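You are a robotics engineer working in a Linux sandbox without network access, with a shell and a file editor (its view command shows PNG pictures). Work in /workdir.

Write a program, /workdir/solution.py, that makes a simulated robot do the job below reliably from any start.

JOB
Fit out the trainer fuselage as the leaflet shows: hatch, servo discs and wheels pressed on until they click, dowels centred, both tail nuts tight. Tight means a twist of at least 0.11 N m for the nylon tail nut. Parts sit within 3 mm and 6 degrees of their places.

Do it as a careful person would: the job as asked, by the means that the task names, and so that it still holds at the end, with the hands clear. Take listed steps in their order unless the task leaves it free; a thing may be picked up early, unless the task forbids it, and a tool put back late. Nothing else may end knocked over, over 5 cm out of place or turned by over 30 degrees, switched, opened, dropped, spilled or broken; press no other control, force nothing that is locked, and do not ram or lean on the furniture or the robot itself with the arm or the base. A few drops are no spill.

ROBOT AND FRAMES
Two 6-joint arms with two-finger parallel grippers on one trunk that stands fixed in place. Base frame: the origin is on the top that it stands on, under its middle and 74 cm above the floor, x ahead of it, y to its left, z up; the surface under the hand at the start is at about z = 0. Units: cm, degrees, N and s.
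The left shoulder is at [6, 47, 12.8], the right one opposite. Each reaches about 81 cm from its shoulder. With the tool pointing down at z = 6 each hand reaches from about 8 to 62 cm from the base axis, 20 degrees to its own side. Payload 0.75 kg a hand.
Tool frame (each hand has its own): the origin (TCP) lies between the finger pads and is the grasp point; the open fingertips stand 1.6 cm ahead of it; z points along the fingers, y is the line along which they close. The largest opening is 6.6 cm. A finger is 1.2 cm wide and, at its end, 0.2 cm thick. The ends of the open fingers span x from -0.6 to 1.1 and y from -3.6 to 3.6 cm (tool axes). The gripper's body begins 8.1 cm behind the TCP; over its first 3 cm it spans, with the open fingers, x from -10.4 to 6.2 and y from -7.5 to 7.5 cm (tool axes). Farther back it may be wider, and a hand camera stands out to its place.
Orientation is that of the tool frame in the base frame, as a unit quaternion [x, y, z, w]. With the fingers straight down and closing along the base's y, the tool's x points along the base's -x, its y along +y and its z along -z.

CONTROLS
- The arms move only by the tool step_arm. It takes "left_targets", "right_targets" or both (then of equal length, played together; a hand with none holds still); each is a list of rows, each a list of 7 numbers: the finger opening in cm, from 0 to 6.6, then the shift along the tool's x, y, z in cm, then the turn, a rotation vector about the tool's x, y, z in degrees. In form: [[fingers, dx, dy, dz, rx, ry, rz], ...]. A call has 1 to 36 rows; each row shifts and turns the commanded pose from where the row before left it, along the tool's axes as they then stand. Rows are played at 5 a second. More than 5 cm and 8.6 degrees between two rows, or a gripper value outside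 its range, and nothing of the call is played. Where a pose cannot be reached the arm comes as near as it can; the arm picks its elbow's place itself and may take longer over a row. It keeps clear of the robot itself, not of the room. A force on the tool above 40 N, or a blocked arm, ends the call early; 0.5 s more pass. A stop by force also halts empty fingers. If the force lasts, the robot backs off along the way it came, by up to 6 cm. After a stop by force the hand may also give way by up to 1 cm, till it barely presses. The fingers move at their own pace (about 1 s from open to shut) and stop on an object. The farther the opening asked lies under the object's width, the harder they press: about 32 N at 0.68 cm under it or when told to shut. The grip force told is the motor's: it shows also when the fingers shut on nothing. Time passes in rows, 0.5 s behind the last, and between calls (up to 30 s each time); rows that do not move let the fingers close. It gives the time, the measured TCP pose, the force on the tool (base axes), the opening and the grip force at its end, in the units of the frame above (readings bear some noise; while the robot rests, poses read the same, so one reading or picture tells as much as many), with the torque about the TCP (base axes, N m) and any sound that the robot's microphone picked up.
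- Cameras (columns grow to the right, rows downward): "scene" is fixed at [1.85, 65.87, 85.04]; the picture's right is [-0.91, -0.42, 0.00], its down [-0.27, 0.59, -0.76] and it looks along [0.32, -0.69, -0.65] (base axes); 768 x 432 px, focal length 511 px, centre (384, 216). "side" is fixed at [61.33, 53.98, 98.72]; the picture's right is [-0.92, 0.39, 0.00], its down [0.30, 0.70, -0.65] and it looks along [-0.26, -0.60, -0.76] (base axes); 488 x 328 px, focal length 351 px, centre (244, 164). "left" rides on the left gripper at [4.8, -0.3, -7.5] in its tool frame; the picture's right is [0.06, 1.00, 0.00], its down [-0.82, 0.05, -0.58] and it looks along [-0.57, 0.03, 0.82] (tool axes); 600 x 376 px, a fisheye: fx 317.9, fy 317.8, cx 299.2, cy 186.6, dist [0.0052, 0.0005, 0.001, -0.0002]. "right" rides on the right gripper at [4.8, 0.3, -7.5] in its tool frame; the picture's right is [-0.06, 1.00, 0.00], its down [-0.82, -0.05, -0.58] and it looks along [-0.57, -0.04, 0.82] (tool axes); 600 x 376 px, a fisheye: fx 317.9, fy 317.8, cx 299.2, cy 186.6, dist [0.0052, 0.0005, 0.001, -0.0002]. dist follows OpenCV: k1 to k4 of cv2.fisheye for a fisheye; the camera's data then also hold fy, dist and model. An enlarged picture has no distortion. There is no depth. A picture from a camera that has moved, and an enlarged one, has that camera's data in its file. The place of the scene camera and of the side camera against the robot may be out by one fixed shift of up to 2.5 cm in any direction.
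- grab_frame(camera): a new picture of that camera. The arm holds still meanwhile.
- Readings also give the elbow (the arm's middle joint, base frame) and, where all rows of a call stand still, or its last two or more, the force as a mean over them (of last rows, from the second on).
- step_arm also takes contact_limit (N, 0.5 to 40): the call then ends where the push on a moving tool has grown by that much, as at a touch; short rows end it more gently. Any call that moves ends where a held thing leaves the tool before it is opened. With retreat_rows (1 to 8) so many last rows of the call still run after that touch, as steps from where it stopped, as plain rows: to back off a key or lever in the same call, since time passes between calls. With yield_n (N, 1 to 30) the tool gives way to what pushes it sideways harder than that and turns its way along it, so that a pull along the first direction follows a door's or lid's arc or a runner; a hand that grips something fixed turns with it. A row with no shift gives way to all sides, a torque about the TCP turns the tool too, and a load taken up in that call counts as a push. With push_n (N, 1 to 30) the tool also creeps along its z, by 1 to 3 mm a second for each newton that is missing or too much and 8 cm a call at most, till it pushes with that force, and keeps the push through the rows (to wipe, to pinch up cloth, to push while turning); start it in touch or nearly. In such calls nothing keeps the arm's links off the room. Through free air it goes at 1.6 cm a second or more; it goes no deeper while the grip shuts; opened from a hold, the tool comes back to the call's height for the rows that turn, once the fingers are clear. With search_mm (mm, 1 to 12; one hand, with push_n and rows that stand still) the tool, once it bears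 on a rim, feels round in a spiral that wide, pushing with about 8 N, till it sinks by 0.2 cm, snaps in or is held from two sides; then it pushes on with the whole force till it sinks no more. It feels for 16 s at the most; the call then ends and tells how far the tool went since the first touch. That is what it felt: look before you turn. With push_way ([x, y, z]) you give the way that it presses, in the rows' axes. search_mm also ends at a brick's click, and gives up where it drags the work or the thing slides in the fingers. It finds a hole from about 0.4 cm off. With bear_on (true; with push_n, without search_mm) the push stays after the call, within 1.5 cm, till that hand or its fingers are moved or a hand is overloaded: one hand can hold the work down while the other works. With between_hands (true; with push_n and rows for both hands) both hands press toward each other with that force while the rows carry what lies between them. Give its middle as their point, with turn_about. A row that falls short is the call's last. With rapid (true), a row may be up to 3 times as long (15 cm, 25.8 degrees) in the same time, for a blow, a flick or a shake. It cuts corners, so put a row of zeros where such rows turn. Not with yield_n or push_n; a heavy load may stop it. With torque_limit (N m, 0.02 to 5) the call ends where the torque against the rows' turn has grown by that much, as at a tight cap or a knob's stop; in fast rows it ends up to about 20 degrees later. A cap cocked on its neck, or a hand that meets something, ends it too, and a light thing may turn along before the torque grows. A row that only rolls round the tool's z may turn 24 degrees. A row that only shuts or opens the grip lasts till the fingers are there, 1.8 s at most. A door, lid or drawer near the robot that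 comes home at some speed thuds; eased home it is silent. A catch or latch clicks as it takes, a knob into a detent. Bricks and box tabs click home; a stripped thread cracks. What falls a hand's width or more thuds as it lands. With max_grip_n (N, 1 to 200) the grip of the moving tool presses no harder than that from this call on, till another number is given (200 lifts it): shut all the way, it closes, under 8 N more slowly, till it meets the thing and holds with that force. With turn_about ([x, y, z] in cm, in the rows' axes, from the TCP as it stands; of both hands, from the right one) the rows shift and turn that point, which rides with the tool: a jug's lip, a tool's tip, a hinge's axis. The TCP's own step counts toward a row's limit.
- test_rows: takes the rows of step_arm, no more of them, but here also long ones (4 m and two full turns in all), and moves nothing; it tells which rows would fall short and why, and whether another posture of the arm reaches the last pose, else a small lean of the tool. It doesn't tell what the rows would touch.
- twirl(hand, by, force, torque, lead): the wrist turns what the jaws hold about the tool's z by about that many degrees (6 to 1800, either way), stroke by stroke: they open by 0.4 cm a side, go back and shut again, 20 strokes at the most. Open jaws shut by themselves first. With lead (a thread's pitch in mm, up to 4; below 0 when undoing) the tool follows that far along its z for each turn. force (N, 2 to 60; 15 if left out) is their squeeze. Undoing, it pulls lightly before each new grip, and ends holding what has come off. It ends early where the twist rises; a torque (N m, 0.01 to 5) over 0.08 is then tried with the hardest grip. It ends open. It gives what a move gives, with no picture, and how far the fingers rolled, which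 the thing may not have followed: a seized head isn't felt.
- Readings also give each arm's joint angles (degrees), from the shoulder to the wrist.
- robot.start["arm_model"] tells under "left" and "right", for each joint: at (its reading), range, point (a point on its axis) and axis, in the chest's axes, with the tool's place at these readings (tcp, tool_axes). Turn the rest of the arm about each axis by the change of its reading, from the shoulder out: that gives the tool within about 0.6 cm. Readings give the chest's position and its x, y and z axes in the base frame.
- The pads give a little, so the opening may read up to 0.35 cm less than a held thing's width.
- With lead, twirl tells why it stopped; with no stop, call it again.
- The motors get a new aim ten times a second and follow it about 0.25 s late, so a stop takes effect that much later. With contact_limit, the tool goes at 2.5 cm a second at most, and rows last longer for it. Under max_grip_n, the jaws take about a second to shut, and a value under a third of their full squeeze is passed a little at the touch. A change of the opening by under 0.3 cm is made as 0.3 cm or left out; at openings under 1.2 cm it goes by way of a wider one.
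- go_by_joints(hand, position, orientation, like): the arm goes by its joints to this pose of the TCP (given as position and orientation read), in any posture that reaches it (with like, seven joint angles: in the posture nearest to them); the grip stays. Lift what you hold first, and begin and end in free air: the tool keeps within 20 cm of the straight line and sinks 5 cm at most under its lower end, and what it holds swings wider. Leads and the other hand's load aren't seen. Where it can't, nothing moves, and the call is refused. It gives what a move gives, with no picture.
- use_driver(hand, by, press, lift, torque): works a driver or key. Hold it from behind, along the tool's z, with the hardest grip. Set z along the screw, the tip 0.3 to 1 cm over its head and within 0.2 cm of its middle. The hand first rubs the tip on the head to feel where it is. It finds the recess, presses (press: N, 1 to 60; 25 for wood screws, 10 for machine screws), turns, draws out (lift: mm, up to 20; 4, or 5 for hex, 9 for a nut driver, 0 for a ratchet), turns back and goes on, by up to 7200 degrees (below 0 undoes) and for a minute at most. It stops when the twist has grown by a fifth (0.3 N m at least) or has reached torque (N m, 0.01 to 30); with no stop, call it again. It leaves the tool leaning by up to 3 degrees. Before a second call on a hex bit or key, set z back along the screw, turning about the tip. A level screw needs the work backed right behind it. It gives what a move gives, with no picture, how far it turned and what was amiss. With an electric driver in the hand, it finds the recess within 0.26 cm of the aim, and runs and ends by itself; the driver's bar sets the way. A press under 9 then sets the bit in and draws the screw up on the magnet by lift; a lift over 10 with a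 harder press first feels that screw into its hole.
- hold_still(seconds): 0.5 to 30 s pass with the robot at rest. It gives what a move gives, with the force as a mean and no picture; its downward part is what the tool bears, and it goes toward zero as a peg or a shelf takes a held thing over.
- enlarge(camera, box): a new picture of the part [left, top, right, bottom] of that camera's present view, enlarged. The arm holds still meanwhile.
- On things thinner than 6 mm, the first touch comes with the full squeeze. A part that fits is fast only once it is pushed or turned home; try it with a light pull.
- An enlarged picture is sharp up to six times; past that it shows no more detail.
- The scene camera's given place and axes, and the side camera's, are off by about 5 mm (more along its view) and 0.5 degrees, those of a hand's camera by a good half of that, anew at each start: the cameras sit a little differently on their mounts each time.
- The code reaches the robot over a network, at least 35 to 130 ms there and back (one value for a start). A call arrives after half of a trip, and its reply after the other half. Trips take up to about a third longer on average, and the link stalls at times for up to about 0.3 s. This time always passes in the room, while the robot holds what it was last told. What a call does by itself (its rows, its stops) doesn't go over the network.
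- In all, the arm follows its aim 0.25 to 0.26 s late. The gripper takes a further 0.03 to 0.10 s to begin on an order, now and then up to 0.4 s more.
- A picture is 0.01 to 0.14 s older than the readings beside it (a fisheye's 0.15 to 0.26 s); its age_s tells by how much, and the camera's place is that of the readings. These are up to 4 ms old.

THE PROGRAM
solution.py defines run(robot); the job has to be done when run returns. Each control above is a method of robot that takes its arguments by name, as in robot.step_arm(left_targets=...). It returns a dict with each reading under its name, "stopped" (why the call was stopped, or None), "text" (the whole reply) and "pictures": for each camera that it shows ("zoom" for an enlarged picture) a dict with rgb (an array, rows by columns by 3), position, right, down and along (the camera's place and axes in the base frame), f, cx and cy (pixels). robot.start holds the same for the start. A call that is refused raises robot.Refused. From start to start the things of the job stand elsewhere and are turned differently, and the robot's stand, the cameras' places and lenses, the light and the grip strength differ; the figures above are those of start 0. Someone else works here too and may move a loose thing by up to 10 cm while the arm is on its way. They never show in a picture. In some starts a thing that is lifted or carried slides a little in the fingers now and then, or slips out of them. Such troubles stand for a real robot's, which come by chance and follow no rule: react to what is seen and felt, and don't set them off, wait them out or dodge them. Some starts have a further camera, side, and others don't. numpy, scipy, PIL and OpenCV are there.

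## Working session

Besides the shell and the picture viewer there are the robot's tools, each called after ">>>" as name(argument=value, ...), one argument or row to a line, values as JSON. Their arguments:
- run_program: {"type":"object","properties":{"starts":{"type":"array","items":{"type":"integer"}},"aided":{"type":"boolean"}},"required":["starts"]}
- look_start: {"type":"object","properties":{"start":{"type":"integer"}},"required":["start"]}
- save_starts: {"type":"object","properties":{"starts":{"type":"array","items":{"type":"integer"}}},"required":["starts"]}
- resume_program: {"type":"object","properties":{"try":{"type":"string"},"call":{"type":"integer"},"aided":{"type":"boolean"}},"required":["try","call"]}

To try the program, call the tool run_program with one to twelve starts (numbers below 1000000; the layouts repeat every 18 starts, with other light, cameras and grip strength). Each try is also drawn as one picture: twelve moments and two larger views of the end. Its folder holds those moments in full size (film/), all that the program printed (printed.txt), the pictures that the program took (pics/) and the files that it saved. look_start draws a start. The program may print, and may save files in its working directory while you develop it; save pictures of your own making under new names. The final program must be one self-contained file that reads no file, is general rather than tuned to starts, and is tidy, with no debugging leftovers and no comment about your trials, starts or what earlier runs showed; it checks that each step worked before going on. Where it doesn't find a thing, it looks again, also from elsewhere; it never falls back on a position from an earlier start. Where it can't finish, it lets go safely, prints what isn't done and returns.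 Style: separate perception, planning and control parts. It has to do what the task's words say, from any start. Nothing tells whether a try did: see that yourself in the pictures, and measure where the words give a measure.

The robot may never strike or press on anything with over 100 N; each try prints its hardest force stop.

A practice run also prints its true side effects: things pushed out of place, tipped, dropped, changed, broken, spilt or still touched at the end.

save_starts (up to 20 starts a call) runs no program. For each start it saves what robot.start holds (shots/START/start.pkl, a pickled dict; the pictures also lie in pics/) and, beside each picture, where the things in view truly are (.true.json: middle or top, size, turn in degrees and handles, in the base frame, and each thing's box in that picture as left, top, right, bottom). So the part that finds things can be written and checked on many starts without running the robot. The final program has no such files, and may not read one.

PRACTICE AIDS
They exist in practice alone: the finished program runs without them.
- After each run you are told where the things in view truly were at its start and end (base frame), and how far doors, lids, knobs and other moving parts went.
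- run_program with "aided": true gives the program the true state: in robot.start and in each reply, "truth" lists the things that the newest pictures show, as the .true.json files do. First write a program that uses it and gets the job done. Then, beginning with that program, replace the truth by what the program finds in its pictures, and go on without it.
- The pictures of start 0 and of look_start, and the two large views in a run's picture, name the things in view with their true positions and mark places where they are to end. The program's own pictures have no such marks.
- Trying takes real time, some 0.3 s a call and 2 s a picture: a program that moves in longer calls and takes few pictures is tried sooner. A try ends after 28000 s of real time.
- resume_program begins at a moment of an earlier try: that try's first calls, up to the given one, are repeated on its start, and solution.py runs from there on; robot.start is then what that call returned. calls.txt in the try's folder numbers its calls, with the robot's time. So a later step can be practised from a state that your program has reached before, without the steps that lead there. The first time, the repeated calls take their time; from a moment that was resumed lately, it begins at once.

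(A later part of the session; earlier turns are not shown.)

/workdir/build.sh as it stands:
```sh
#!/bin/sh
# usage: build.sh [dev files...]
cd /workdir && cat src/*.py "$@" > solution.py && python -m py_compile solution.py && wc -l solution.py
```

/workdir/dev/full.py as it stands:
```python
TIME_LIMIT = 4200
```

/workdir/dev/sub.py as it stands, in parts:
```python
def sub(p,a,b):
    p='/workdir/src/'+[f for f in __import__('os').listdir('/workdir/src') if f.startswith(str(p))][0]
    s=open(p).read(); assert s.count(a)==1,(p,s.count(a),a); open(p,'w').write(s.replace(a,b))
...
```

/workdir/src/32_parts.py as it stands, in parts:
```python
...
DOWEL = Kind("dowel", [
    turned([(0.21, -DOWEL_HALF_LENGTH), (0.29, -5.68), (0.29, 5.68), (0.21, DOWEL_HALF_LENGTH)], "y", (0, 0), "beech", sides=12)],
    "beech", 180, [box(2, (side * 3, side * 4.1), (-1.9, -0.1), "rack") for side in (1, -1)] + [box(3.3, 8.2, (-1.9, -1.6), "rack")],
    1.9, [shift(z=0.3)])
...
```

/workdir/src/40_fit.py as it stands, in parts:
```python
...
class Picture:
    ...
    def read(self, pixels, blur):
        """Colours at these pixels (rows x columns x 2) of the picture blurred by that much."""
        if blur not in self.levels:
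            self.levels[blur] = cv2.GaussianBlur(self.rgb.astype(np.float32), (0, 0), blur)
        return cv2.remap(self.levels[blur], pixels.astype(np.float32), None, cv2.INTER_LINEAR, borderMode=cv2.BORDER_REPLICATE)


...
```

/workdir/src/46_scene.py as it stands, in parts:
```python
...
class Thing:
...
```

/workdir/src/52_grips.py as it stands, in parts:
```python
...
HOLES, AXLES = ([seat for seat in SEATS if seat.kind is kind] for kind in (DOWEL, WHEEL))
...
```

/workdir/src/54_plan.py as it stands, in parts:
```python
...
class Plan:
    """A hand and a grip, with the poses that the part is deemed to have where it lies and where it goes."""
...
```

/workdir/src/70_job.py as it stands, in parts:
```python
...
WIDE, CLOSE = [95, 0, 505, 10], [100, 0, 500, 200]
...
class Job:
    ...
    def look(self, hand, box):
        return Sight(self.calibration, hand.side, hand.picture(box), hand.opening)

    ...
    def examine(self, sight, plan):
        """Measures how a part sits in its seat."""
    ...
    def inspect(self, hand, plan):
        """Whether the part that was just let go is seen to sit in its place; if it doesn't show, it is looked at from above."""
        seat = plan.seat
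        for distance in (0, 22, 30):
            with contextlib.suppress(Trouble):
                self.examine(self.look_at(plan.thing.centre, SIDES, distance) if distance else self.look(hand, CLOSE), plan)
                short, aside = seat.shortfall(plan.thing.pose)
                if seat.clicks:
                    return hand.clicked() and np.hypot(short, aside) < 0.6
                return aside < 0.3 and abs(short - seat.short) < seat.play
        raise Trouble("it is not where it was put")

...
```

```bash
cd /workdir && cat src/60_hand.py src/46_scene.py; ls dev
```

```text
# ======================================================================================================
# CONTROL: one arm. Its soft joints sag, and trail their aims by an amount that depends on the way they last went.
# ======================================================================================================
def signs(values):
    return np.where(values > 0, 1, -1)


class Hand:
    SOFTNESS = np.array([0.68, 0.26, 0.24, 1.1, 0.45, 2.8])  # degrees for a newton metre

    def __init__(self, robot, calibration, side):
        self.robot, self.calibration, self.side, self.arm = robot, calibration, side, calibration.arms[side]
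        self.ways, self.bias, self.fingers = np.zeros(6), np.zeros(6), MAX_OPENING
        self.load, self.hold, self.span, self.unseen = None, None, 0.0, 0
        self.sounds, self.command, self.aim = "", None, None
        self.read(robot.start)

    def read(self, reply):
        self.reply, self.joints = reply, self.arm.solve(read_pose(reply, self.side))
        self.opening = reply[self.side + "_gripper_width"]
        self.sounds += str(reply.get("heard") or "")
        if self.load and self.opening < self.span - min(0.8, 0.6 * self.span):
            self.release()
            raise Trouble("it slipped out of the fingers")
        if reply.get("stopped"):
            raise Stopped(reply["stopped"])

    def grasp(self, thing, grip):
        self.set_fingers(0)
        if abs(self.opening - grip.width + 0.15) > 0.4 or self.opening < 0.15:
            raise Trouble("the fingers missed it")
        self.load, self.hold, self.span, self.unseen = thing, grip.squared(inverse(self.tool) @ thing.pose), self.opening, 0

    def release(self):
        self.load.pose, self.load = self.tool @ self.hold, None

    @property
    def tool(self):
        return self.calibration.tool(self.side, self.joints)

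    def balls(self, opening=None):
        fingers = hand_balls(self.opening if opening is None else opening)
        return np.vstack([fingers, moved_balls(self.hold, SKINS[self.load.kind])]) if self.load else fingers

    def lag(self, joints, ways):
        upper, fore, hand = np.sin(np.radians([joints[1] + self.arm.bend, joints[1] + joints[2], joints[1] + joints[2] + joints[4]]))
        sag = np.array([0, 0.8 * upper + 0.65 * fore + 0.15 * hand, 0.52 * fore + 0.35 * hand, 0, 0.2 * hand, 0])
        return sag + self.bias - ways * np.array([0.34, 0.17 + 0.47 * abs(sag[1]), 0.45, 0.15, 0.15, 0.2])

    def order(self, control, command, **arguments):
        """Makes a call that leaves the robot with this commanded pose, unless it ends early."""
        try:
            reply = control(**arguments)
        except self.robot.Refused:
            raise OutOfReach
        short = "out of reach" in reply["text"]
        self.command = None if short or reply.get("stopped") else command
        self.read(reply)
        if short:
            raise OutOfReach

    def commanded(self):
        """The pose last commanded; after a move that ended early, the arm is told afresh to stay where it is."""
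        if self.command is None:
            with contextlib.suppress(Stopped, OutOfReach):
                self.send(self.joints)
        return read_pose(self.reply, self.side) if self.command is None else self.command

    def send(self, joints):
        """Has the joints go straight to these readings, which is the most exact way to make a short move."""
        self.aim, goal = joints, self.arm.tool(joints - self.lag(joints, self.ways))
        self.order(self.robot.go_by_joints, goal, hand=self.side, position=goal[:3, 3].tolist(),
                   orientation=Rotation.from_matrix(goal[:3, :3]).as_quat().tolist(), like=self.reply[self.side + "_joint angles"])

    def play(self, poses, **options):
        """Sends poses (as the robot reads them) in rows."""
        stops = [self.commanded()]
        for start, goal in zip(stops + poses, poses):
            count = int(max(np.linalg.norm(goal[:3, 3] - start[:3, 3]) / 4.8, angle_between(start, goal) / 8.3)) + 1
            stops += [blend(start, goal, n / count) for n in range(1, count + 1)]
        for first in range(0, len(stops) - 1, 36):
            some = stops[first:first + 37]
            steps = [inverse(start) @ goal for start, goal in zip(some, some[1:])]
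            rows = [[float(v) for v in (self.fingers, *step[:3, 3], *np.degrees(turn_vector(step)))] for step in steps]
            self.order(self.robot.step_arm, some[-1], **{self.side + "_targets": rows}, **options)

    def turn_to(self, before, after):
        self.ways = np.where(np.abs(after - before) > 0.02, signs(after - before), self.ways)

    def follow(self, path, opening=None, **options):
        """Has the joints themselves follow a path of readings and come to rest; the fingers may be set first."""
        here = self.commanded()
        poses, self.fingers = ([], self.fingers) if opening is None else ([here], opening)
        for before, after in zip(path, path[1:]):
            self.turn_to(before, after)
            poses.append(self.arm.tool(after - self.lag(after, self.ways)))
        self.aim = path[-1]
        self.play(poses + poses[-1:], **options)

    def travel(self, corners):
        """Goes by way of corners in joint space, slowly near both ends."""
        marks = np.r_[0, np.cumsum([self.arm.sweep(*pair) for pair in zip(corners, corners[1:])])]
        stops = [0.0]
        while stops[-1] < marks[-1]:
            stops.append(stops[-1] + min(3.6, 1.2 + 0.5 * stops[-1], 0.7 + 0.35 * (marks[-1] - stops[-1])))
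        stops = np.array(stops) * marks[-1] / max(stops[-1], 1e-9)
        self.follow(np.array([np.interp(stops, marks, joint) for joint in np.transpose(corners)]).T)

    def line(self, start, goal, step):
        count = int(max(np.linalg.norm(goal[:3, 3] - start[:3, 3]), angle_between(start, goal) / 4) / step) + 1
        path = self.calibration.joints(self.side, np.array([blend(start, goal, n / count) for n in range(count + 1)]))
        if np.isnan(path).any():
            raise OutOfReach
        return path

    def trace(self, poses, step=0.6):
        """Moves the tool through free air, in straight lines from pose to pose."""
        self.follow(np.vstack([self.line(start, goal, step)[bool(n):] for n, (start, goal) in enumerate(zip([self.tool, *poses], poses))]))

    def stroke(self, start, goal, step=0.4, **options):
        """Goes on from where the tool has homed in, perhaps into touch."""
        self.follow(self.line(start, goal, step), **options)

    def step(self, goal):
        """Goes on to a pose close to the one last aimed at."""
        joints = self.calibration.joints(self.side, goal)
        if np.isnan(joints).any():
            raise OutOfReach
        self.turn_to(self.aim, joints)
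        self.send(joints)

    def miss(self, goal, point):
        return apply(self.tool, point) - apply(goal, point)

    def creep(self, goal, way, before, trust=0.5):
        self.creep_along(lambda back: pose(-back * way) @ goal, before, trust)

    def creep_along(self, course, before, trust=0.5, run_up=1.6):
        """One step of an approach on which each joint keeps turning one way; `course` gives the poses by their distance
        from the goal. `trust` is how much of the step's error is put down to the joints' lag; with none, the joints
        take up their places for the approach."""
        back = min(before, 0.25 + (before - 0.25) * (run_up - 0.25) / 1.35) if before > 0.25 else before
        onward, end, *backs = self.calibration.joints(self.side, np.array([course(d) for d in (-0.2, 0, back, back / 2)]))
        near = next((joints for joints in backs if self.arm.slack(joints) > -4), end)
        ways, start = signs(onward - end), self.joints
        aim = near if before < 0.3 else end - ways * np.maximum(ways * (end - near), 0.4 * back)
        if np.isnan(aim + onward).any():
            raise OutOfReach
        self.ways = ways if trust or before < 0.3 else signs(aim - start)
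        self.send(aim)
        if before > 0:
            told = (self.ways * (self.joints - start) > 0.08) | (self.ways * (aim - self.joints) > 0)
            self.bias = np.clip(self.bias + (trust or 0.7) * told * (self.joints - aim), -1.5, 1.5)

    def push(self, goals, point, forces):
        """Aims so far beyond poses that the tool, held there at one of its points, pushes with these forces in turn."""
        path, poses = self.calibration.joints(self.side, np.broadcast_to(goals, (len(forces), 4, 4))), []
        if np.isnan(path).any():
            raise OutOfReach
        for before, joints, force in zip([path[0], *path], path, forces @ self.calibration.fuselage[:3, :3].T):
            self.turn_to(before, joints)
            torque = np.r_[force, np.cross(apply(self.arm.tool(joints), point), force)] @ np.degrees(self.arm.twists(joints)) / 100
            poses.append(self.arm.tool(joints - self.lag(joints, self.ways) + self.SOFTNESS * torque))
        self.play(poses)

    def wiggle(self, goal, point, way, force, nudge):
        """Pushes along `way` while nudging the tool round and round, so that friction does not keep it from giving way."""
        nudges = circling(way, nudge * np.array([0, 0.5, 1, 1, 1, 1, 1, 0.75, 0.4, 0, 0]), 72)
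        here, onward = self.calibration.joints(self.side, np.array([goal, pose(0.2 * way) @ goal]))
        self.ways = np.nan_to_num(np.tanh((onward - here) / 0.1))
        self.push(goal, point, np.outer(np.minimum(1, 0.4 + 0.2 * np.arange(11)), force * way) + nudges)

    def rub(self, goal, point, way, force, reach):
        """Slides the tool round in a widening spiral, and back to its middle, while it pushes along `way`."""
        moves = circling(way, reach * np.r_[0, np.linspace(0.25, 1, 31), 0.6, 0.3, 0, 0], 30)
        self.push(np.array([pose(move) @ goal for move in moves]), point, np.outer(np.ones(len(moves)), force * way))

    def set_fingers(self, opening, **options):
        self.fingers = float(np.clip(opening, 0, MAX_OPENING))
        self.play([self.commanded()], **options)

    def picture(self, box):
        reply = self.robot.enlarge(camera=self.side, box=box)
        self.sounds += str(reply.get("heard") or "")
        return reply["pictures"]["zoom"]

    def clicked(self):
        return "snap" in self.sounds or "click" in self.sounds


# ======================================================================================================
# PERCEPTION: the things on the bench, and what one picture tells about them
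# ======================================================================================================
KIT = {TANK: 1, HATCH: 1, PACK: 1, RECEIVER: 1, SERVO: 3, DISC: 3, DOWEL: 2, TAILPLANE: 1, FIN: 1, NUT: 2, WHEEL: 2}
BENCH = [solid.prepare() for solid in bench_shape()]
OVERHEAD = [solid for solid in FUSELAGE.solids if solid.points[:, 2].min() > 2.5]


class Thing:
    def __init__(self, kind, where, merit=1.0):
        self.kind, self.pose, self.merit = kind, where, merit

    @property
    def centre(self):
        return apply(self.pose, self.kind.centre)

    @property
    def raised(self):
        return apply(self.pose, self.kind.points)[:, 2].min() > 0.2

    def solids(self):
        return placed(self.kind.solids, self.pose)

    def leeway(self, centimetres, degrees):
        """The covariance of its pose if it may have shifted and turned that much on the table."""
        return doubt([centimetres, centimetres, 0.03], [0.3, 0.3, degrees if self.kind.period else 0.1], pose(self.centre))

    def footprint(self):
        return cv2.convexHull(apply(self.pose, self.kind.points)[:, :2].astype(np.float32))

    def overlaps(self, other):
        if np.linalg.norm(self.centre - other.centre) > self.kind.radius + other.kind.radius:
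            return False
        first, second = self.footprint(), other.footprint()
        return cv2.intersectConvexConvex(first, second)[0] > 0.15 * min(cv2.contourArea(first), cv2.contourArea(second))


class Scene:
    def __init__(self):
        self.loose, self.fitted, self.stands, self.traces = [], [], [], []

    def solids(self, without=None, stands=True):
        things = [thing for thing in self.loose + self.fitted if thing is not without]
        return self.stands * stands + [solid for thing in things for solid in thing.solids()]

    def missing(self, kind):
        return KIT[kind] - sum(thing.kind is kind for thing in self.loose + self.fitted)

    def on_stand(self, thing):
        return any((solid.planes @ [*thing.centre[:2], 0.15, 1]).max() < 0.2 for solid in self.stands)

    def merit(self, thing):
        """Bigger things go first; those that come on stands are likelier to lie raised where there is one."""
        odd = thing.kind.stand and self.stands and self.on_stand(thing) != thing.raised
        return thing.merit * thing.kind.radius ** 0.15 * (0.7 if odd else 1)

    def adopt(self, candidates):
        """Takes the likeliest of these for the things that are missing; each place is explained only once."""
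        for thing in sorted(candidates, key=self.merit, reverse=True):
            if self.missing(thing.kind) and not any(thing.overlaps(other) for other in self.loose):
                self.loose.append(thing)
                if thing.raised and not self.on_stand(thing):
                    self.stands += placed(thing.kind.stand, thing.pose)


class Sight:
    """A picture from a hand's camera."""

    def __init__(self, calibration, side, data, opening):
        self.calibration, self.side, self.picture, self.opening = calibration, side, Picture(data), opening
        self.joints = calibration.arms[side].solve(self.picture.camera @ inverse(calibration.drawn_mounts[side]))
        calibration.arrive(side, self.joints)
        self.carried = []

    @property
    def camera(self):
        return self.calibration.tool(self.side, self.joints) @ self.calibration.mount(self.side)

    def hand(self):
        """The fingers and their load, in the camera's frame."""
        return placed(finger_shape(self.opening) + self.carried, inverse(self.calibration.mount(self.side)))

    def colouring(self, hiding=()):
        return Colouring(self.picture, self.camera, self.hand() + placed(hiding, inverse(self.camera)))

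    def shows(self, thing):
        """Whether a thing lies in the picture, hidden neither by the hand nor by the fuselage."""
        points = apply(inverse(self.camera) @ thing.pose, thing.kind.points[::1 + len(thing.kind.points) // 30])
        depth = cast(self.hand() + placed(FUSELAGE.solids, inverse(self.camera)), points)[0]
        return np.mean(self.picture.contains(self.picture.project(points), 5) & (depth > 0.99)) > 0.9

    def teach(self, effect, solids, guess, noise, others, least):
        prior = self.calibration.spread(effect) + noise
        found = fit([self.picture], solids, guess, prior, others)
        good = found.quality > least and found.count > 60 and found.surprise < 6.5
        if good:
            self.calibration.learn(effect, guess, prior, found)
        return good

    def fix_on_fingers(self):
        guess = inverse(self.calibration.mount(self.side))
        return self.teach(self.calibration.finger_effect(self.side), finger_shape(self.opening), guess, doubt(0.03, 0.1), [], 0.5)

    def fix_on_fuselage(self, others=(), least=0.45):
        effect, guess = self.calibration.scene_effect(self.side, self.joints), inverse(self.camera)
        return self.teach(effect, FUSELAGE.solids, guess, doubt(0.02, 0.06), self.hand() + placed(others, guess), least)

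    def measure(self, thing, covariance, others=()):
        """Fits a thing that is not held; `covariance` is that of its pose, in the fuselage's frame."""
        view = inverse(self.camera)
        prior = carried(covariance, view) + self.calibration.spread(self.calibration.scene_effect(self.side, self.joints))
        found = fit([self.picture], thing.kind.solids, view @ thing.pose, prior,
                    self.hand() + placed(FUSELAGE.solids + list(others), view), 300)
        found.pose, found.covariance = self.camera @ found.pose, carried(found.covariance, self.camera)
        return found

    def pin_down(self, thing, covariance, others):
        """Measures a thing closely. Little but its ends tells how far along a dowel lies, so other places are tried too."""
        measure = lambda where: self.measure(Thing(thing.kind, where), covariance, others)
        if thing.kind is not DOWEL:
            return measure(thing.pose)
        return measure(thing.pose).improved(measure, lambda now: [now @ shift(y=slide) for slide in (-1.5, -0.7, 0.7, 1.5)])

    def measure_held(self, kind, hold, along, about, others):
        """Fits a held thing whose pose in the tool's frame may be off along the pads and about the line between them."""
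        mount, covariance = self.calibration.mount(self.side), doubt([along, 0.1, along], [2, about, 2], PADS)
        found = fit([self.picture], kind.solids, inverse(mount) @ hold, carried(covariance, inverse(mount)),
                    self.hand() + placed(FUSELAGE.solids + list(others), inverse(self.camera)))
        found.pose = mount @ found.pose
        return found

    def find_held(self, kind, hold, others):
        """Fits a held thing, allowing for more of a slide and of a swivel the less well it fits."""
        held = self.measure_held(kind, hold, 0.15, 2.5, others)
        for enough, along, about in ((0.85, 0.5, 8), (0.5, 1.0, 20)):
            if held.quality < enough:
                slid = self.measure_held(kind, hold, along, about, others)
                held = slid if slid.quality > max(held.quality + 0.06, 0.5) else held
        if held.quality > 0.62:
            return held
        return held.improved(lambda guess: self.measure_held(kind, guess, 0.1, 1, others),
                             lambda now: [PADS @ spin("y", pitch) @ inverse(PADS) @ now for pitch in (-8, -6, -4, -2, 2, 4, 6, 8)])

    def hues(self, points):
        """Redness and yellowness at points on a dowel that lies across the fuselage, and which of them show."""
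        view, fingers = inverse(self.camera), placed(finger_shape(self.opening), inverse(self.calibration.mount(self.side)))
        pixels = self.picture.project(apply(view, points + np.array([[(x, 0, 0)] for x in (-0.07, 0, 0.07)])))
        shown = cast(fingers + placed(FUSELAGE.solids, view), apply(view, points))[0] > 0.985
        return -np.diff(np.log(self.picture.read(pixels, 0.8).mean(0) + 15)), shown & self.picture.contains(pixels[1], 1)

    def dowel_tip(self, where):
        """Where the far end is of a dowel that is thought to have this pose. An outline is apt to take the hole behind
        the end for the end itself, so its height is found by following the wood's own colour up to where it stops."""
        tip, rises = apply(where, DOWEL_TIP), np.linspace(-2, 2, 161)
        hues, shown = self.hues(apply(where, np.outer(np.linspace(-5, 3, 60), (0, 1, 0))))
        wood = hues[shown & (np.abs(hues[:, 0] - 0.4) < 0.2)][:12]
        if len(wood) < 4:
            return tip
        hues, shown = self.hues(tip + np.outer(rises + 0.21, UP))
        likeness = np.cumsum(shown * np.clip(0.1 - np.linalg.norm((hues - np.median(wood, axis=0)) * [1, 0.6], axis=1), -0.04, 0.04))
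        return tip + rises[likeness.argmax()] * UP * (likeness.max() > 0.1)

    def candidates(self, kinds, as_laid_out=False):
        """What may be things of these kinds on the table."""
        colouring, found = self.colouring(OVERHEAD), []
        for kind in kinds:
            for rest in kind.rests[:1] if as_laid_out else kind.rests:
                tried = []
                for score, where in notice(kind, rest, colouring):
                    thing, turn = Thing(kind, where), heading(where @ inverse(rest))
                    if any(np.linalg.norm(thing.centre - at) < 0.8 and abs(wrap(turn - way, kind.period or 1)) < 30 for at, way in tried):
                        continue
                    tried.append((thing.centre, turn))
                    seen = self.measure(thing, thing.leeway(0.3, 6))
                    if seen.quality > 0.5 and score * seen.quality > 0.3:
                        found.append(Thing(kind, seen.pose, score * seen.quality))
        return found
010_start0.pkl
010_start18.pkl
ba0.py
cal.pkl
cal0.py
common.py
crop.py
det.py
disc.pkl
dowel.pkl
dstat.py
easel.py
err.py
err2.py
err3.py
err6.pkl
feas.py
fin.pkl
fing.py
full.py
fus.pkl
fus.py
fus2.pkl
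fus2.py
gear.py
grip.py
hatch.pkl
holes.py
lab.py
mkscenes.py
nut.pkl
nutfeas.py
nutmap.py
pack.pkl
parts.py
plantest.py
poses6.pkl
pr.py
prop.py
receiver.pkl
refit.py
refit2.py
resight.py
resume.py
scene0.pkl
scene1.pkl
scene10.pkl
scene11.pkl
scene13.pkl
scene14.pkl
scene2.pkl
scene3.pkl
scene4.pkl
scene5.pkl
scene6.pkl
scene7.pkl
scene8.pkl
scene9.pkl
seen.py
servo.pkl
show.py
starts.py
state.py
stiff.py
sub.py
t1.py
tail.sh
tailplane.pkl
tank.pkl
tp.py
trace.py
wave.py
wheelkeys.py
wheelkeys2.py
wheelkeys3.py
wheelkeys4.py
wheelkeys5.py
wheelmap.py
wheelopt.py
wheelplan.py
wheels.pkl
which.py
why.py
x1.py
x2.py
x3.py
x4.py
x5.py
```

```bash
cd /workdir && cat src/32_parts.py src/42_detect.py; cat dev/resume.py dev/sub.py
```

```text
class Kind:
    """A sort of thing. Its frame lies under its middle, x forward; it looks the same after `period` degrees about z.
    `mark` is the colour by which it is first noticed; `stand` is what it is laid out on, at the height `raised`;
    `fallen` are the other ways in which it can lie on the table."""

    def __init__(self, name, solids, mark, period=360, stand=(), raised=0.0, fallen=()):
        self.name, self.solids, self.mark, self.period = name, solids, COLOUR_NAMES.index(mark), period
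        self.stand, self.rests = stand, [shift(z=raised), *fallen]
        self.points = np.vstack([solid.points for solid in solids])
        self.centre = (self.points.min(0) + self.points.max(0)) / 2
        self.radius = np.linalg.norm(self.points - self.centre, axis=1).max()
        self.marked_area = max(ConvexHull(solid.points[:, :2]).volume for solid in solids if solid.colour == mark)


def mirrored(outline):
    return [(x, side * y) for x, y in outline for side in (1, -1)]


def bore(radius, centre, top):
    return rod(radius, "z", centre, (top - 0.1, top + 0.004), "hole", sides=16)


SHAFT_Y, SHAFT_TOP, FLANGE = 1.0, 4.2, 2.62
WHEEL_RADIUS, WHEEL_HALF_WIDTH, DOWEL_HALF_LENGTH, FIN_THICKNESS, RIB_Y = 2.697, 0.845, 5.8, 0.6, 6.8
DOWEL_TIP = (0, -DOWEL_HALF_LENGTH, 0)
TYRE = [(radius, side * y) for radius, y in ((WHEEL_RADIUS, 0), (2.61, 0.46), (2.34, 0.76), (2.07, WHEEL_HALF_WIDTH)) for side in (1, -1)]

FUSELAGE = Kind("fuselage", fuselage_shape(), "red")
TANK = Kind("tank", [
    box(8.6, 4, (0, 3.8), "cream", 0.6), rod(0.87, "x", (0, 2.38), (4.3, 4.8), "black"),
    prism([(2.41, 0), (1.01, 0.8), (1.01, -0.8)], "z", (3.7, 3.804), "red"),
    *[rod(0.16, "x", (y, 2.35), (4.3, 5.6), "brass", sides=8) for y in (0.4, -0.4)]], "cream")
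HATCH = Kind("hatch", [
    box(12.4, 8, (0.48, 0.96), "red", 0.18), box(3.4, 1.6, (0.7, 2.2), "white", 0.26),
    box(10.8, 6.9, (0, 0.48), "ply", traced=False)], "red", 180)
PACK = Kind("battery pack", [box(3, 5.2, (0, 2.8), "yellow", 0.37)], "yellow", 180)
RECEIVER = Kind("receiver", [box(2.8, 4.5, (0, 1.8), "slate", 0.18), box(2.2, 3.8, (1.7, 1.82), "white")], "white", 180)
SERVO = Kind("servo", [
    box(2, 4, (0, 3.6), "blue", 0.15), box(1.9, 5.4, (FLANGE, 2.83), "blue"), rod(0.8, "z", (0, SHAFT_Y), (3.5, 3.8), "blue"),
    turned([(0.26, 3.8), (0.26, 4.12), (0.2, SHAFT_TOP)], "z", (0, SHAFT_Y), "brass", sides=12)], "blue")
DISC = Kind("servo disc", [
    turned([(1.16, 0.38), (1.2, 0.42), (1.2, 0.8), (1.16, 0.84)], "z", (0, 0), "white", sides=32),
    rod(0.6, "z", (0, 0), (0, 0.38), "white"), turned([(0.3, 0.84), (0.24, 0.92)], "z", (0, 0), "steel", sides=16)], "white", 0)
DOWEL = Kind("dowel", [
    turned([(0.21, -DOWEL_HALF_LENGTH), (0.29, -5.68), (0.29, 5.68), (0.21, DOWEL_HALF_LENGTH)], "y", (0, 0), "beech", sides=12)],
    "beech", 180, [box(2, (side * 3, side * 4.1), (-1.9, -0.1), "rack") for side in (1, -1)] + [box(3.3, 8.2, (-1.9, -1.6), "rack")],
    1.9, [shift(z=0.3)])
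TAILPLANE = Kind("tailplane", [
    prism(mirrored([(4.0, 0), (1.8, 12), (0.6, 13), (-2.8, 13), (-3.6, 12.2)]), "z", (0, 0.6), "white"),
    *[box((-3.5, 1.7), (side * 8.6, side * 11.4), (0.5, 0.604), "red") for side in (1, -1)],
    *[bore(0.26, (0, side * STUD_Y), 0.6) for side in (1, -1)]], "white", 360,
    [box(7, (side * RIB_Y - 0.5, side * RIB_Y + 0.5), (-1.8, 0), "rack") for side in (1, -1)] + [box(7, 14, (-1.8, -1.5), "rack")],
    1.8, [shift()])
FIN = Kind("fin", [
    box(4, 9, (0, 0.4), "brown", faces=[(UP, "ply")]),
    prism([(4.0, 0.4), (-0.2, 10.4), (-1.2, 11.2), (-3.6, 11.2), (-4.4, 10), (-3.8, 0.4)], "y", FIN_THICKNESS, "red"),
    box((-3.9, 0.5), FIN_THICKNESS + 0.01, (6.72, 8.18), "white"),
    *[bore(0.26, (0, side * STUD_Y), 0.4) for side in (1, -1)]], "red")
NUT = Kind("tail nut", [rod(0.9, "z", (0, 0), (0, 1.1), "black"), bore(0.24, (0, 0), 1.1)], "black", 0)
WHEEL = Kind("wheel", [
    turned(TYRE, "y", (0, 0), "black", sides=36), rod(1.43, "y", (0, 0), 1.7, "lining"), rod(0.25, "y", (0, 0), 1.71, "hole", sides=12)],
    "black", 180, [box(4.2, 2.9, (-3.07, -2.15), "rack"), box(8.6, 3.7, (-3.07, -2.75), "rack")], 3.07)


PADS = shift(0.3, 0, 1.2)


def finger_shape(opening):
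    """Both fingers in the tool's frame."""
    root = [(-1.93, 0.49, -3.2), (1.73, 0.28, -3.2), (-2.1, 2.3, -3.2), (1.78, 2.36, -3.2)]
    tip = [(x, y, 1.6) for x in (-0.14, 0.87) for y in (-0.016, 0.15)]
    bulge = [(-2.57, 0.67, -5), (-2.57, 2.7, -5), (2.62, 0.8, -4.45), (2.62, 2.63, -4.45), (2.8, 0.8, -5.2), (2.8, 2.7, -5.2)]
    bulge += [(x, y, -8) for x in (-2, 2) for y in (0.45, 2.7)]
    return [Solid([(x, side * (y + opening / 2), z) for x, y, z in points], "black")
            for side in (1, -1) for points in (root + tip, root + bulge)]


def gripper_shape():
    """The gripper behind the fingers: rail, camera and its stalk, motor, the block on its back, and the wrist."""
    rail = prism([(-1.9, -8), (1.9, -8), (-3, -10.4), (2.8, -10.4)], "y", 15, "black")
    extents = [((2.8, 6.2), 2.8, (-10.4, -7.9)), ((-4, 1.5), 3.6, (-17, -10)), ((-10.6, -4), 4.8, (-14, -9.7)), (8, 8, (-24, -14))]
    return [rail] + [box(*extent, "black") for extent in extents]


# ======================================================================================================
# PERCEPTION: noticing things by their colours
# ======================================================================================================
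WORK_AREA = np.array([[END_WALL, BACK_WALL], [TAPE_LINE + 2, 46]])


def within(points, area):
    return np.all((points[..., :2] > area[0]) & (points[..., :2] < area[1]), axis=-1)


class Colouring:
    """How much each pixel looks like each colour of the kit, once the light is judged from the mat."""

    def __init__(self, picture, camera, hiding=()):
        """`camera` is the camera's pose over the table; what the solids `hiding` (in its frame) cover is left out."""
        self.picture, self.camera, self.palette, self.maps = picture, camera, tone(LOG_COLOURS), {}
        self.clear = np.ones(picture.rgb.shape[:2], np.uint8)
        for solid in hiding:
            if solid.points[:, 2].max() > 1:
                corners = picture.project(np.maximum(solid.points, [-np.inf, -np.inf, 1]))
                cv2.fillConvexPoly(self.clear, cv2.convexHull(corners.astype(np.int32)), 0)
        tones = tone(np.log(cv2.GaussianBlur(picture.rgb.astype(np.float32), (0, 0), 1.0) + 20))
        coarse = tones[::6, ::6]
        spots = self.spot(np.stack(np.meshgrid(*[np.arange(0, n, 6) for n in picture.size]), axis=-1), 0)
        table = within(spots, WORK_AREA) & (self.clear[::6, ::6] > 0)
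        mat = self.commonest(coarse[table] if table.sum() > 200 else coarse.reshape(-1, 3), self.palette[0])
        bare = np.exp(-0.5 * np.sum(((coarse - mat) / [0.3, 0.03, 0.04]) ** 2, axis=2))
        light = cv2.GaussianBlur(bare[..., None] * (coarse - mat), (0, 0), 9) / (cv2.GaussianBlur(bare, (0, 0), 9)[..., None] + 0.02)
        change = tones - cv2.resize((mat + light).astype(np.float32), tuple(picture.size))
        self.tones = change + self.palette[0].astype(np.float32)
        bright, green, blue = np.moveaxis(cv2.GaussianBlur(change, (0, 0), 1.0), -1, 0)
        misfit = (bright / np.where(bright > 0, 0.3, 0.9)) ** 2 + (green / 0.05) ** 2 + (blue / np.where(blue > 0, 0.08, 0.25)) ** 2
        self.ground = 1 / (1 + misfit ** 3)

    def spot(self, pixels, height):
        """Where the rays through these pixels come down to that height."""
        rays = self.picture.rays(pixels) @ self.camera[:3, :3].T
        return self.camera[:3, 3] + rays * (height - self.camera[2, 3]) / np.minimum(rays[..., 2:], -1e-3)

    @staticmethod
    def commonest(tones, usual):
        trials, voters = tones[::1 + len(tones) // 200], tones[::1 + len(tones) // 1500]
        votes = np.exp(-0.5 * np.sum(((trials[:, None] - voters) / [0.15, 0.025, 0.03]) ** 2, axis=2)).sum(1)
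        best = trials[np.argmax(votes * np.exp(-0.5 * np.sum(((trials - usual) / [0.6, 0.1, 0.25]) ** 2, axis=1)))]
        weights = np.exp(-0.5 * np.sum(((tones - best) / [0.2, 0.03, 0.04]) ** 2, axis=1))
        return weights @ tones / weights.sum()

    def likeness(self, colour):
        """From 0 to 1 for each pixel; the more a colour stands out from the mat, the more it may vary."""
        if colour not in self.maps:
            contrast = np.abs(self.palette[colour] - self.palette[0])
            spread = np.array([0.2, 0.05, 0.06]) + [0.25, 0.22, 0.22] * np.r_[contrast[0], [np.hypot(*contrast[1:])] * 2]
            misfit = ((self.tones - self.palette[colour]) / (spread * (2.2 if CHANGEABLE[colour] else 1))).astype(np.float32)
            self.maps[colour] = (1 - self.ground) / (1 + (np.einsum("ijk,ijk->ij", misfit, misfit) / 5) ** 3)
        return self.maps[colour]


class Template:
    """The colours due at points of a thing, as seen from a place, and the points round it that lie off it."""

    def __init__(self, kind, eye, count=200):
        view = pose(eye, Rotation.align_vectors([kind.centre - eye], [UP])[0].as_matrix())
        corners = apply(inverse(view), kind.points)
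        flat, distance = corners[:, :2] / corners[:, 2:], np.linalg.norm(kind.centre - eye)
        rim = 0.6 / distance
        low, high = flat.min(0) - 1.2 * rim, flat.max(0) + 1.2 * rim
        step = min(np.sqrt(np.prod(high - low)) / 24, 0.5 / distance)
        grid = np.stack(np.meshgrid(np.arange(low[0], high[0], step), np.arange(low[1], high[1], step)), axis=-1)
        rays = np.c_[grid.reshape(-1, 2), np.ones(grid[..., 0].size)]
        depth, paint, _ = cast(placed(kind.solids, inverse(view)), rays)
        hit = np.isfinite(depth)
        gap, nearest = ndimage.distance_transform_edt(~hit.reshape(grid.shape[:2]), return_indices=True)
        nearest = np.ravel_multi_index(nearest, gap.shape).ravel()
        groups = np.where(hit, paint + 1, 0)
        keep = np.nonzero((gap.ravel() * step <= rim * 1.01) & ~(hit & DULL[paint]))[0]
        chance = np.bincount(groups[keep])[groups[keep]] ** -0.5
        keep = RANDOM.choice(keep, count, p=chance / chance.sum())
        self.points = apply(view, rays[keep] * depth[nearest[keep], None])
        self.colours, self.inside = paint[nearest[keep]], hit[keep]

    def scores(self, colouring, poses, least_seen=0.85):
        """From 0 to 1, for the thing at each of these poses over the table."""
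        picture, views = colouring.picture, inverse(colouring.camera) @ poses
        pixels = picture.project(self.points @ views[:, :3, :3].transpose(0, 2, 1) + views[:, None, :3, 3])
        columns, rows = np.moveaxis(np.rint(pixels).clip(0, picture.size - 1).astype(int), -1, 0)
        seen = picture.contains(pixels) & (colouring.clear[rows, columns] > 0)
        likeness = np.empty(seen.shape)
        for colour in np.unique(self.colours):
            some = self.colours == colour
            likeness[:, some] = colouring.likeness(colour)[rows[:, some], columns[:, some]]
        inside, outside = seen & self.inside, seen & ~self.inside
        filled = np.sum(likeness * inside, axis=1) / (inside.sum(1) + 1)
        spilt = np.sum((0.6 * likeness + 0.4 - 0.4 * colouring.ground[rows, columns]) * outside, axis=1) / (outside.sum(1) + 1)
        return filled * (1 - spilt) * np.minimum(1, seen.mean(1) / least_seen)


def on_table(places):
    """Poses from rows of x, y and heading."""
    poses = np.tile(np.eye(4), (len(places), 1, 1))
    poses[:, :3, :3] = Rotation.from_rotvec(np.radians(places[:, 2:]) * UP).as_matrix()
    poses[:, :2, 3] = places[:, :2]
    return poses


def climb(score, place, spread):
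    """A random search for the best x, y and heading near a place, in steps along the thing's own axes."""
    for shrink in (1, 1, 0.7, 0.5, 0.35, 0.2):
        steps = RANDOM.normal(size=(50, 3)) * (RANDOM.random((50, 3)) < 0.6) * spread * shrink
        places = np.vstack([place, place + apply(spin("z", place[2]), steps)])
        values = score(places)
        place = places[values.argmax()]
    return values.max(), place


def blobs(colouring, colour, area):
    """Pixels where about that many square pixels of a colour lie together."""
    likeness = colouring.likeness(colour) * colouring.clear
    _, _, stats, centres = cv2.connectedComponentsWithStats((likeness > 0.5).astype(np.uint8))
    misfit = np.abs(np.log(stats[1:, cv2.CC_STAT_AREA] / area))
    found = [centres[1 + i] for i in np.argsort(misfit)[:10] if misfit[i] < 1.5]
    small, width = cv2.resize(likeness, None, fx=0.25, fy=0.25, interpolation=cv2.INTER_AREA), np.sqrt(area) / 12
    peaks = cv2.GaussianBlur(small, (0, 0), width) - cv2.GaussianBlur(small, (0, 0), 2.5 * width)
    rows, columns = np.nonzero((peaks == ndimage.maximum_filter(peaks, 2 * int(2 * width) + 1)) & (peaks > 0.15))
    for index in np.argsort(-peaks[rows, columns])[:5]:
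        pixel = np.array([columns[index], rows[index]]) * 4 + 1.5
        if all(np.linalg.norm(pixel - other) > 0.5 * np.sqrt(area) for other in found):
            found.append(pixel)
    return found


def notice(kind, rest, colouring):
    """Scores and poses of what looks like this kind, lying on the table in that way."""
    camera, eye, found = colouring.camera, colouring.camera[:3, 3], []
    height = apply(rest, kind.centre)[2]
    area = kind.marked_area * (colouring.picture.f * camera[2, 2] / (eye[2] - height)) ** 2
    for pixel in blobs(colouring, kind.mark, area):
        spot = colouring.spot(pixel, height)
        if not within(spot, WORK_AREA):
            continue
        trials = []
        for turn in np.arange(0, kind.period or 1, 20 if kind.radius < 5 else 12) - kind.period / 2:
            start = shift(*spot[:2]) @ spin("z", turn) @ rest
            template = Template(kind, apply(inverse(start), eye))
            score = lambda places, template=template: template.scores(colouring, on_table(places) @ rest)
            marks = apply(start, template.points[template.inside & (template.colours == kind.mark)])
            if len(marks):
                marks = np.vstack([marks.mean(0), marks[:24]])
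                moves = colouring.spot(pixel, marks[:, 2:]) - marks
                places = np.c_[spot[:2] + moves[:, :2], np.full(len(marks), turn)]
                values = score(places)
                trials.append((values.max(), score, places[values.argmax()]))
        spread = np.r_[0.2 + 0.07 * np.ptp(apply(rest, kind.points), axis=0)[:2], 6]
        best = [climb(score, place, spread) for value, score, place in sorted(trials, key=lambda t: -t[0])[:4] if value > 0.15]
        found += [(value, shift(x, y) @ spin("z", wrap(turn, kind.period or 1)) @ rest) for value, (x, y, turn) in best if value > 0.35]
    return sorted(found, key=lambda f: -f[0])


def notice_fuselage(colouring, reach, hiding=()):
    """The pose of what looks most like the fuselage, or like a good part of it, within an x, y and heading."""
    ticks = [np.arange(-size, size + 0.1, step) for size, step in zip(reach, (1.5, 1.5, 4))]
    places, view = np.array(list(itertools.product(*ticks))), inverse(colouring.camera)
    template = Template(FUSELAGE, FUSELAGE.centre + 100 * unit(colouring.camera[:3, 3] - FUSELAGE.centre), 600)
    score = lambda some: template.scores(colouring, on_table(some), 0.25)
    values = np.concatenate([score(some) for some in np.array_split(places, 1 + len(places) // 300)])
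    found = []
    for _ in range(5):
        start = places[values.argmax()]
        values[np.linalg.norm(places[:, :2] - start[:2], axis=1) < 3.1] = 0
        value, place = climb(score, start, np.array([0.8, 0.8, 1.5]))
        where = on_table(place[None])[0]
        leeway = doubt(0.4, 2) + doubt([1, 1, 0.5], [0, 0, 2], view @ where @ pose(FUSELAGE.centre))
        found.append((value * fit([colouring.picture], FUSELAGE.solids, view @ where, leeway, hiding).quality, where))
    return max(found, key=lambda f: f[0])[1]
import sys,glob,pickle,base64
d=sorted(glob.glob(f'/workdir/runs/{sys.argv[1]}*'))[0]; L=pickle.load(open(d+'/log.pkl','rb'))
c=[l for l in L if l['kind']=='checkpoint' and l['name']==sys.argv[2]][-1]
open('/workdir/dev/ck.py','w').write(f"CHECKPOINT = {base64.b64encode(c['data'])!r}\nFIRST_CALL = {c['call']}\n"); print(d,c['call'])
def sub(p,a,b):
    p='/workdir/src/'+[f for f in __import__('os').listdir('/workdir/src') if f.startswith(str(p))][0]
    s=open(p).read(); assert s.count(a)==1,(p,s.count(a),a); open(p,'w').write(s.replace(a,b))
def between(p,a,b,new):
    p='/workdir/src/'+[f for f in __import__('os').listdir('/workdir/src') if f.startswith(str(p))][0]
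    s=open(p).read(); i=s.index(a); j=s.index(b,i) if b else len(s); open(p,'w').write(s[:i]+new+s[j:])
```

```bash
cd /workdir && cat > /tmp/e.py <<'EOF'
exec(open('/workdir/dev/sub.py').read())
sub(70,'''        for distance in (0, 22, 30):
            with contextlib.suppress(Trouble):
''','''        with contextlib.suppress(Trouble):  # DBG
            seat in HOLES and self.examine(self.look(hand, CLOSE), Plan(0, plan.side, plan.grip, Thing(DOWEL, plan.thing.pose), plan.lying, seat, plan.seated))  # DBG
        for distance in (22, 0, 30) if seat in HOLES else (0, 22, 30):
            with contextlib.suppress(Trouble):
''')
sub(70,'''"""Whether the part that was just let go is seen to sit in its place; if it doesn't show, it is looked at from above."""''','''"""Whether the part that was just let go is seen to sit in its place, from where the hand is or from above."""''')
EOF
python /tmp/e.py && ./build.sh dev/trace.py dev/full.py
```

```text
2527 solution.py
```

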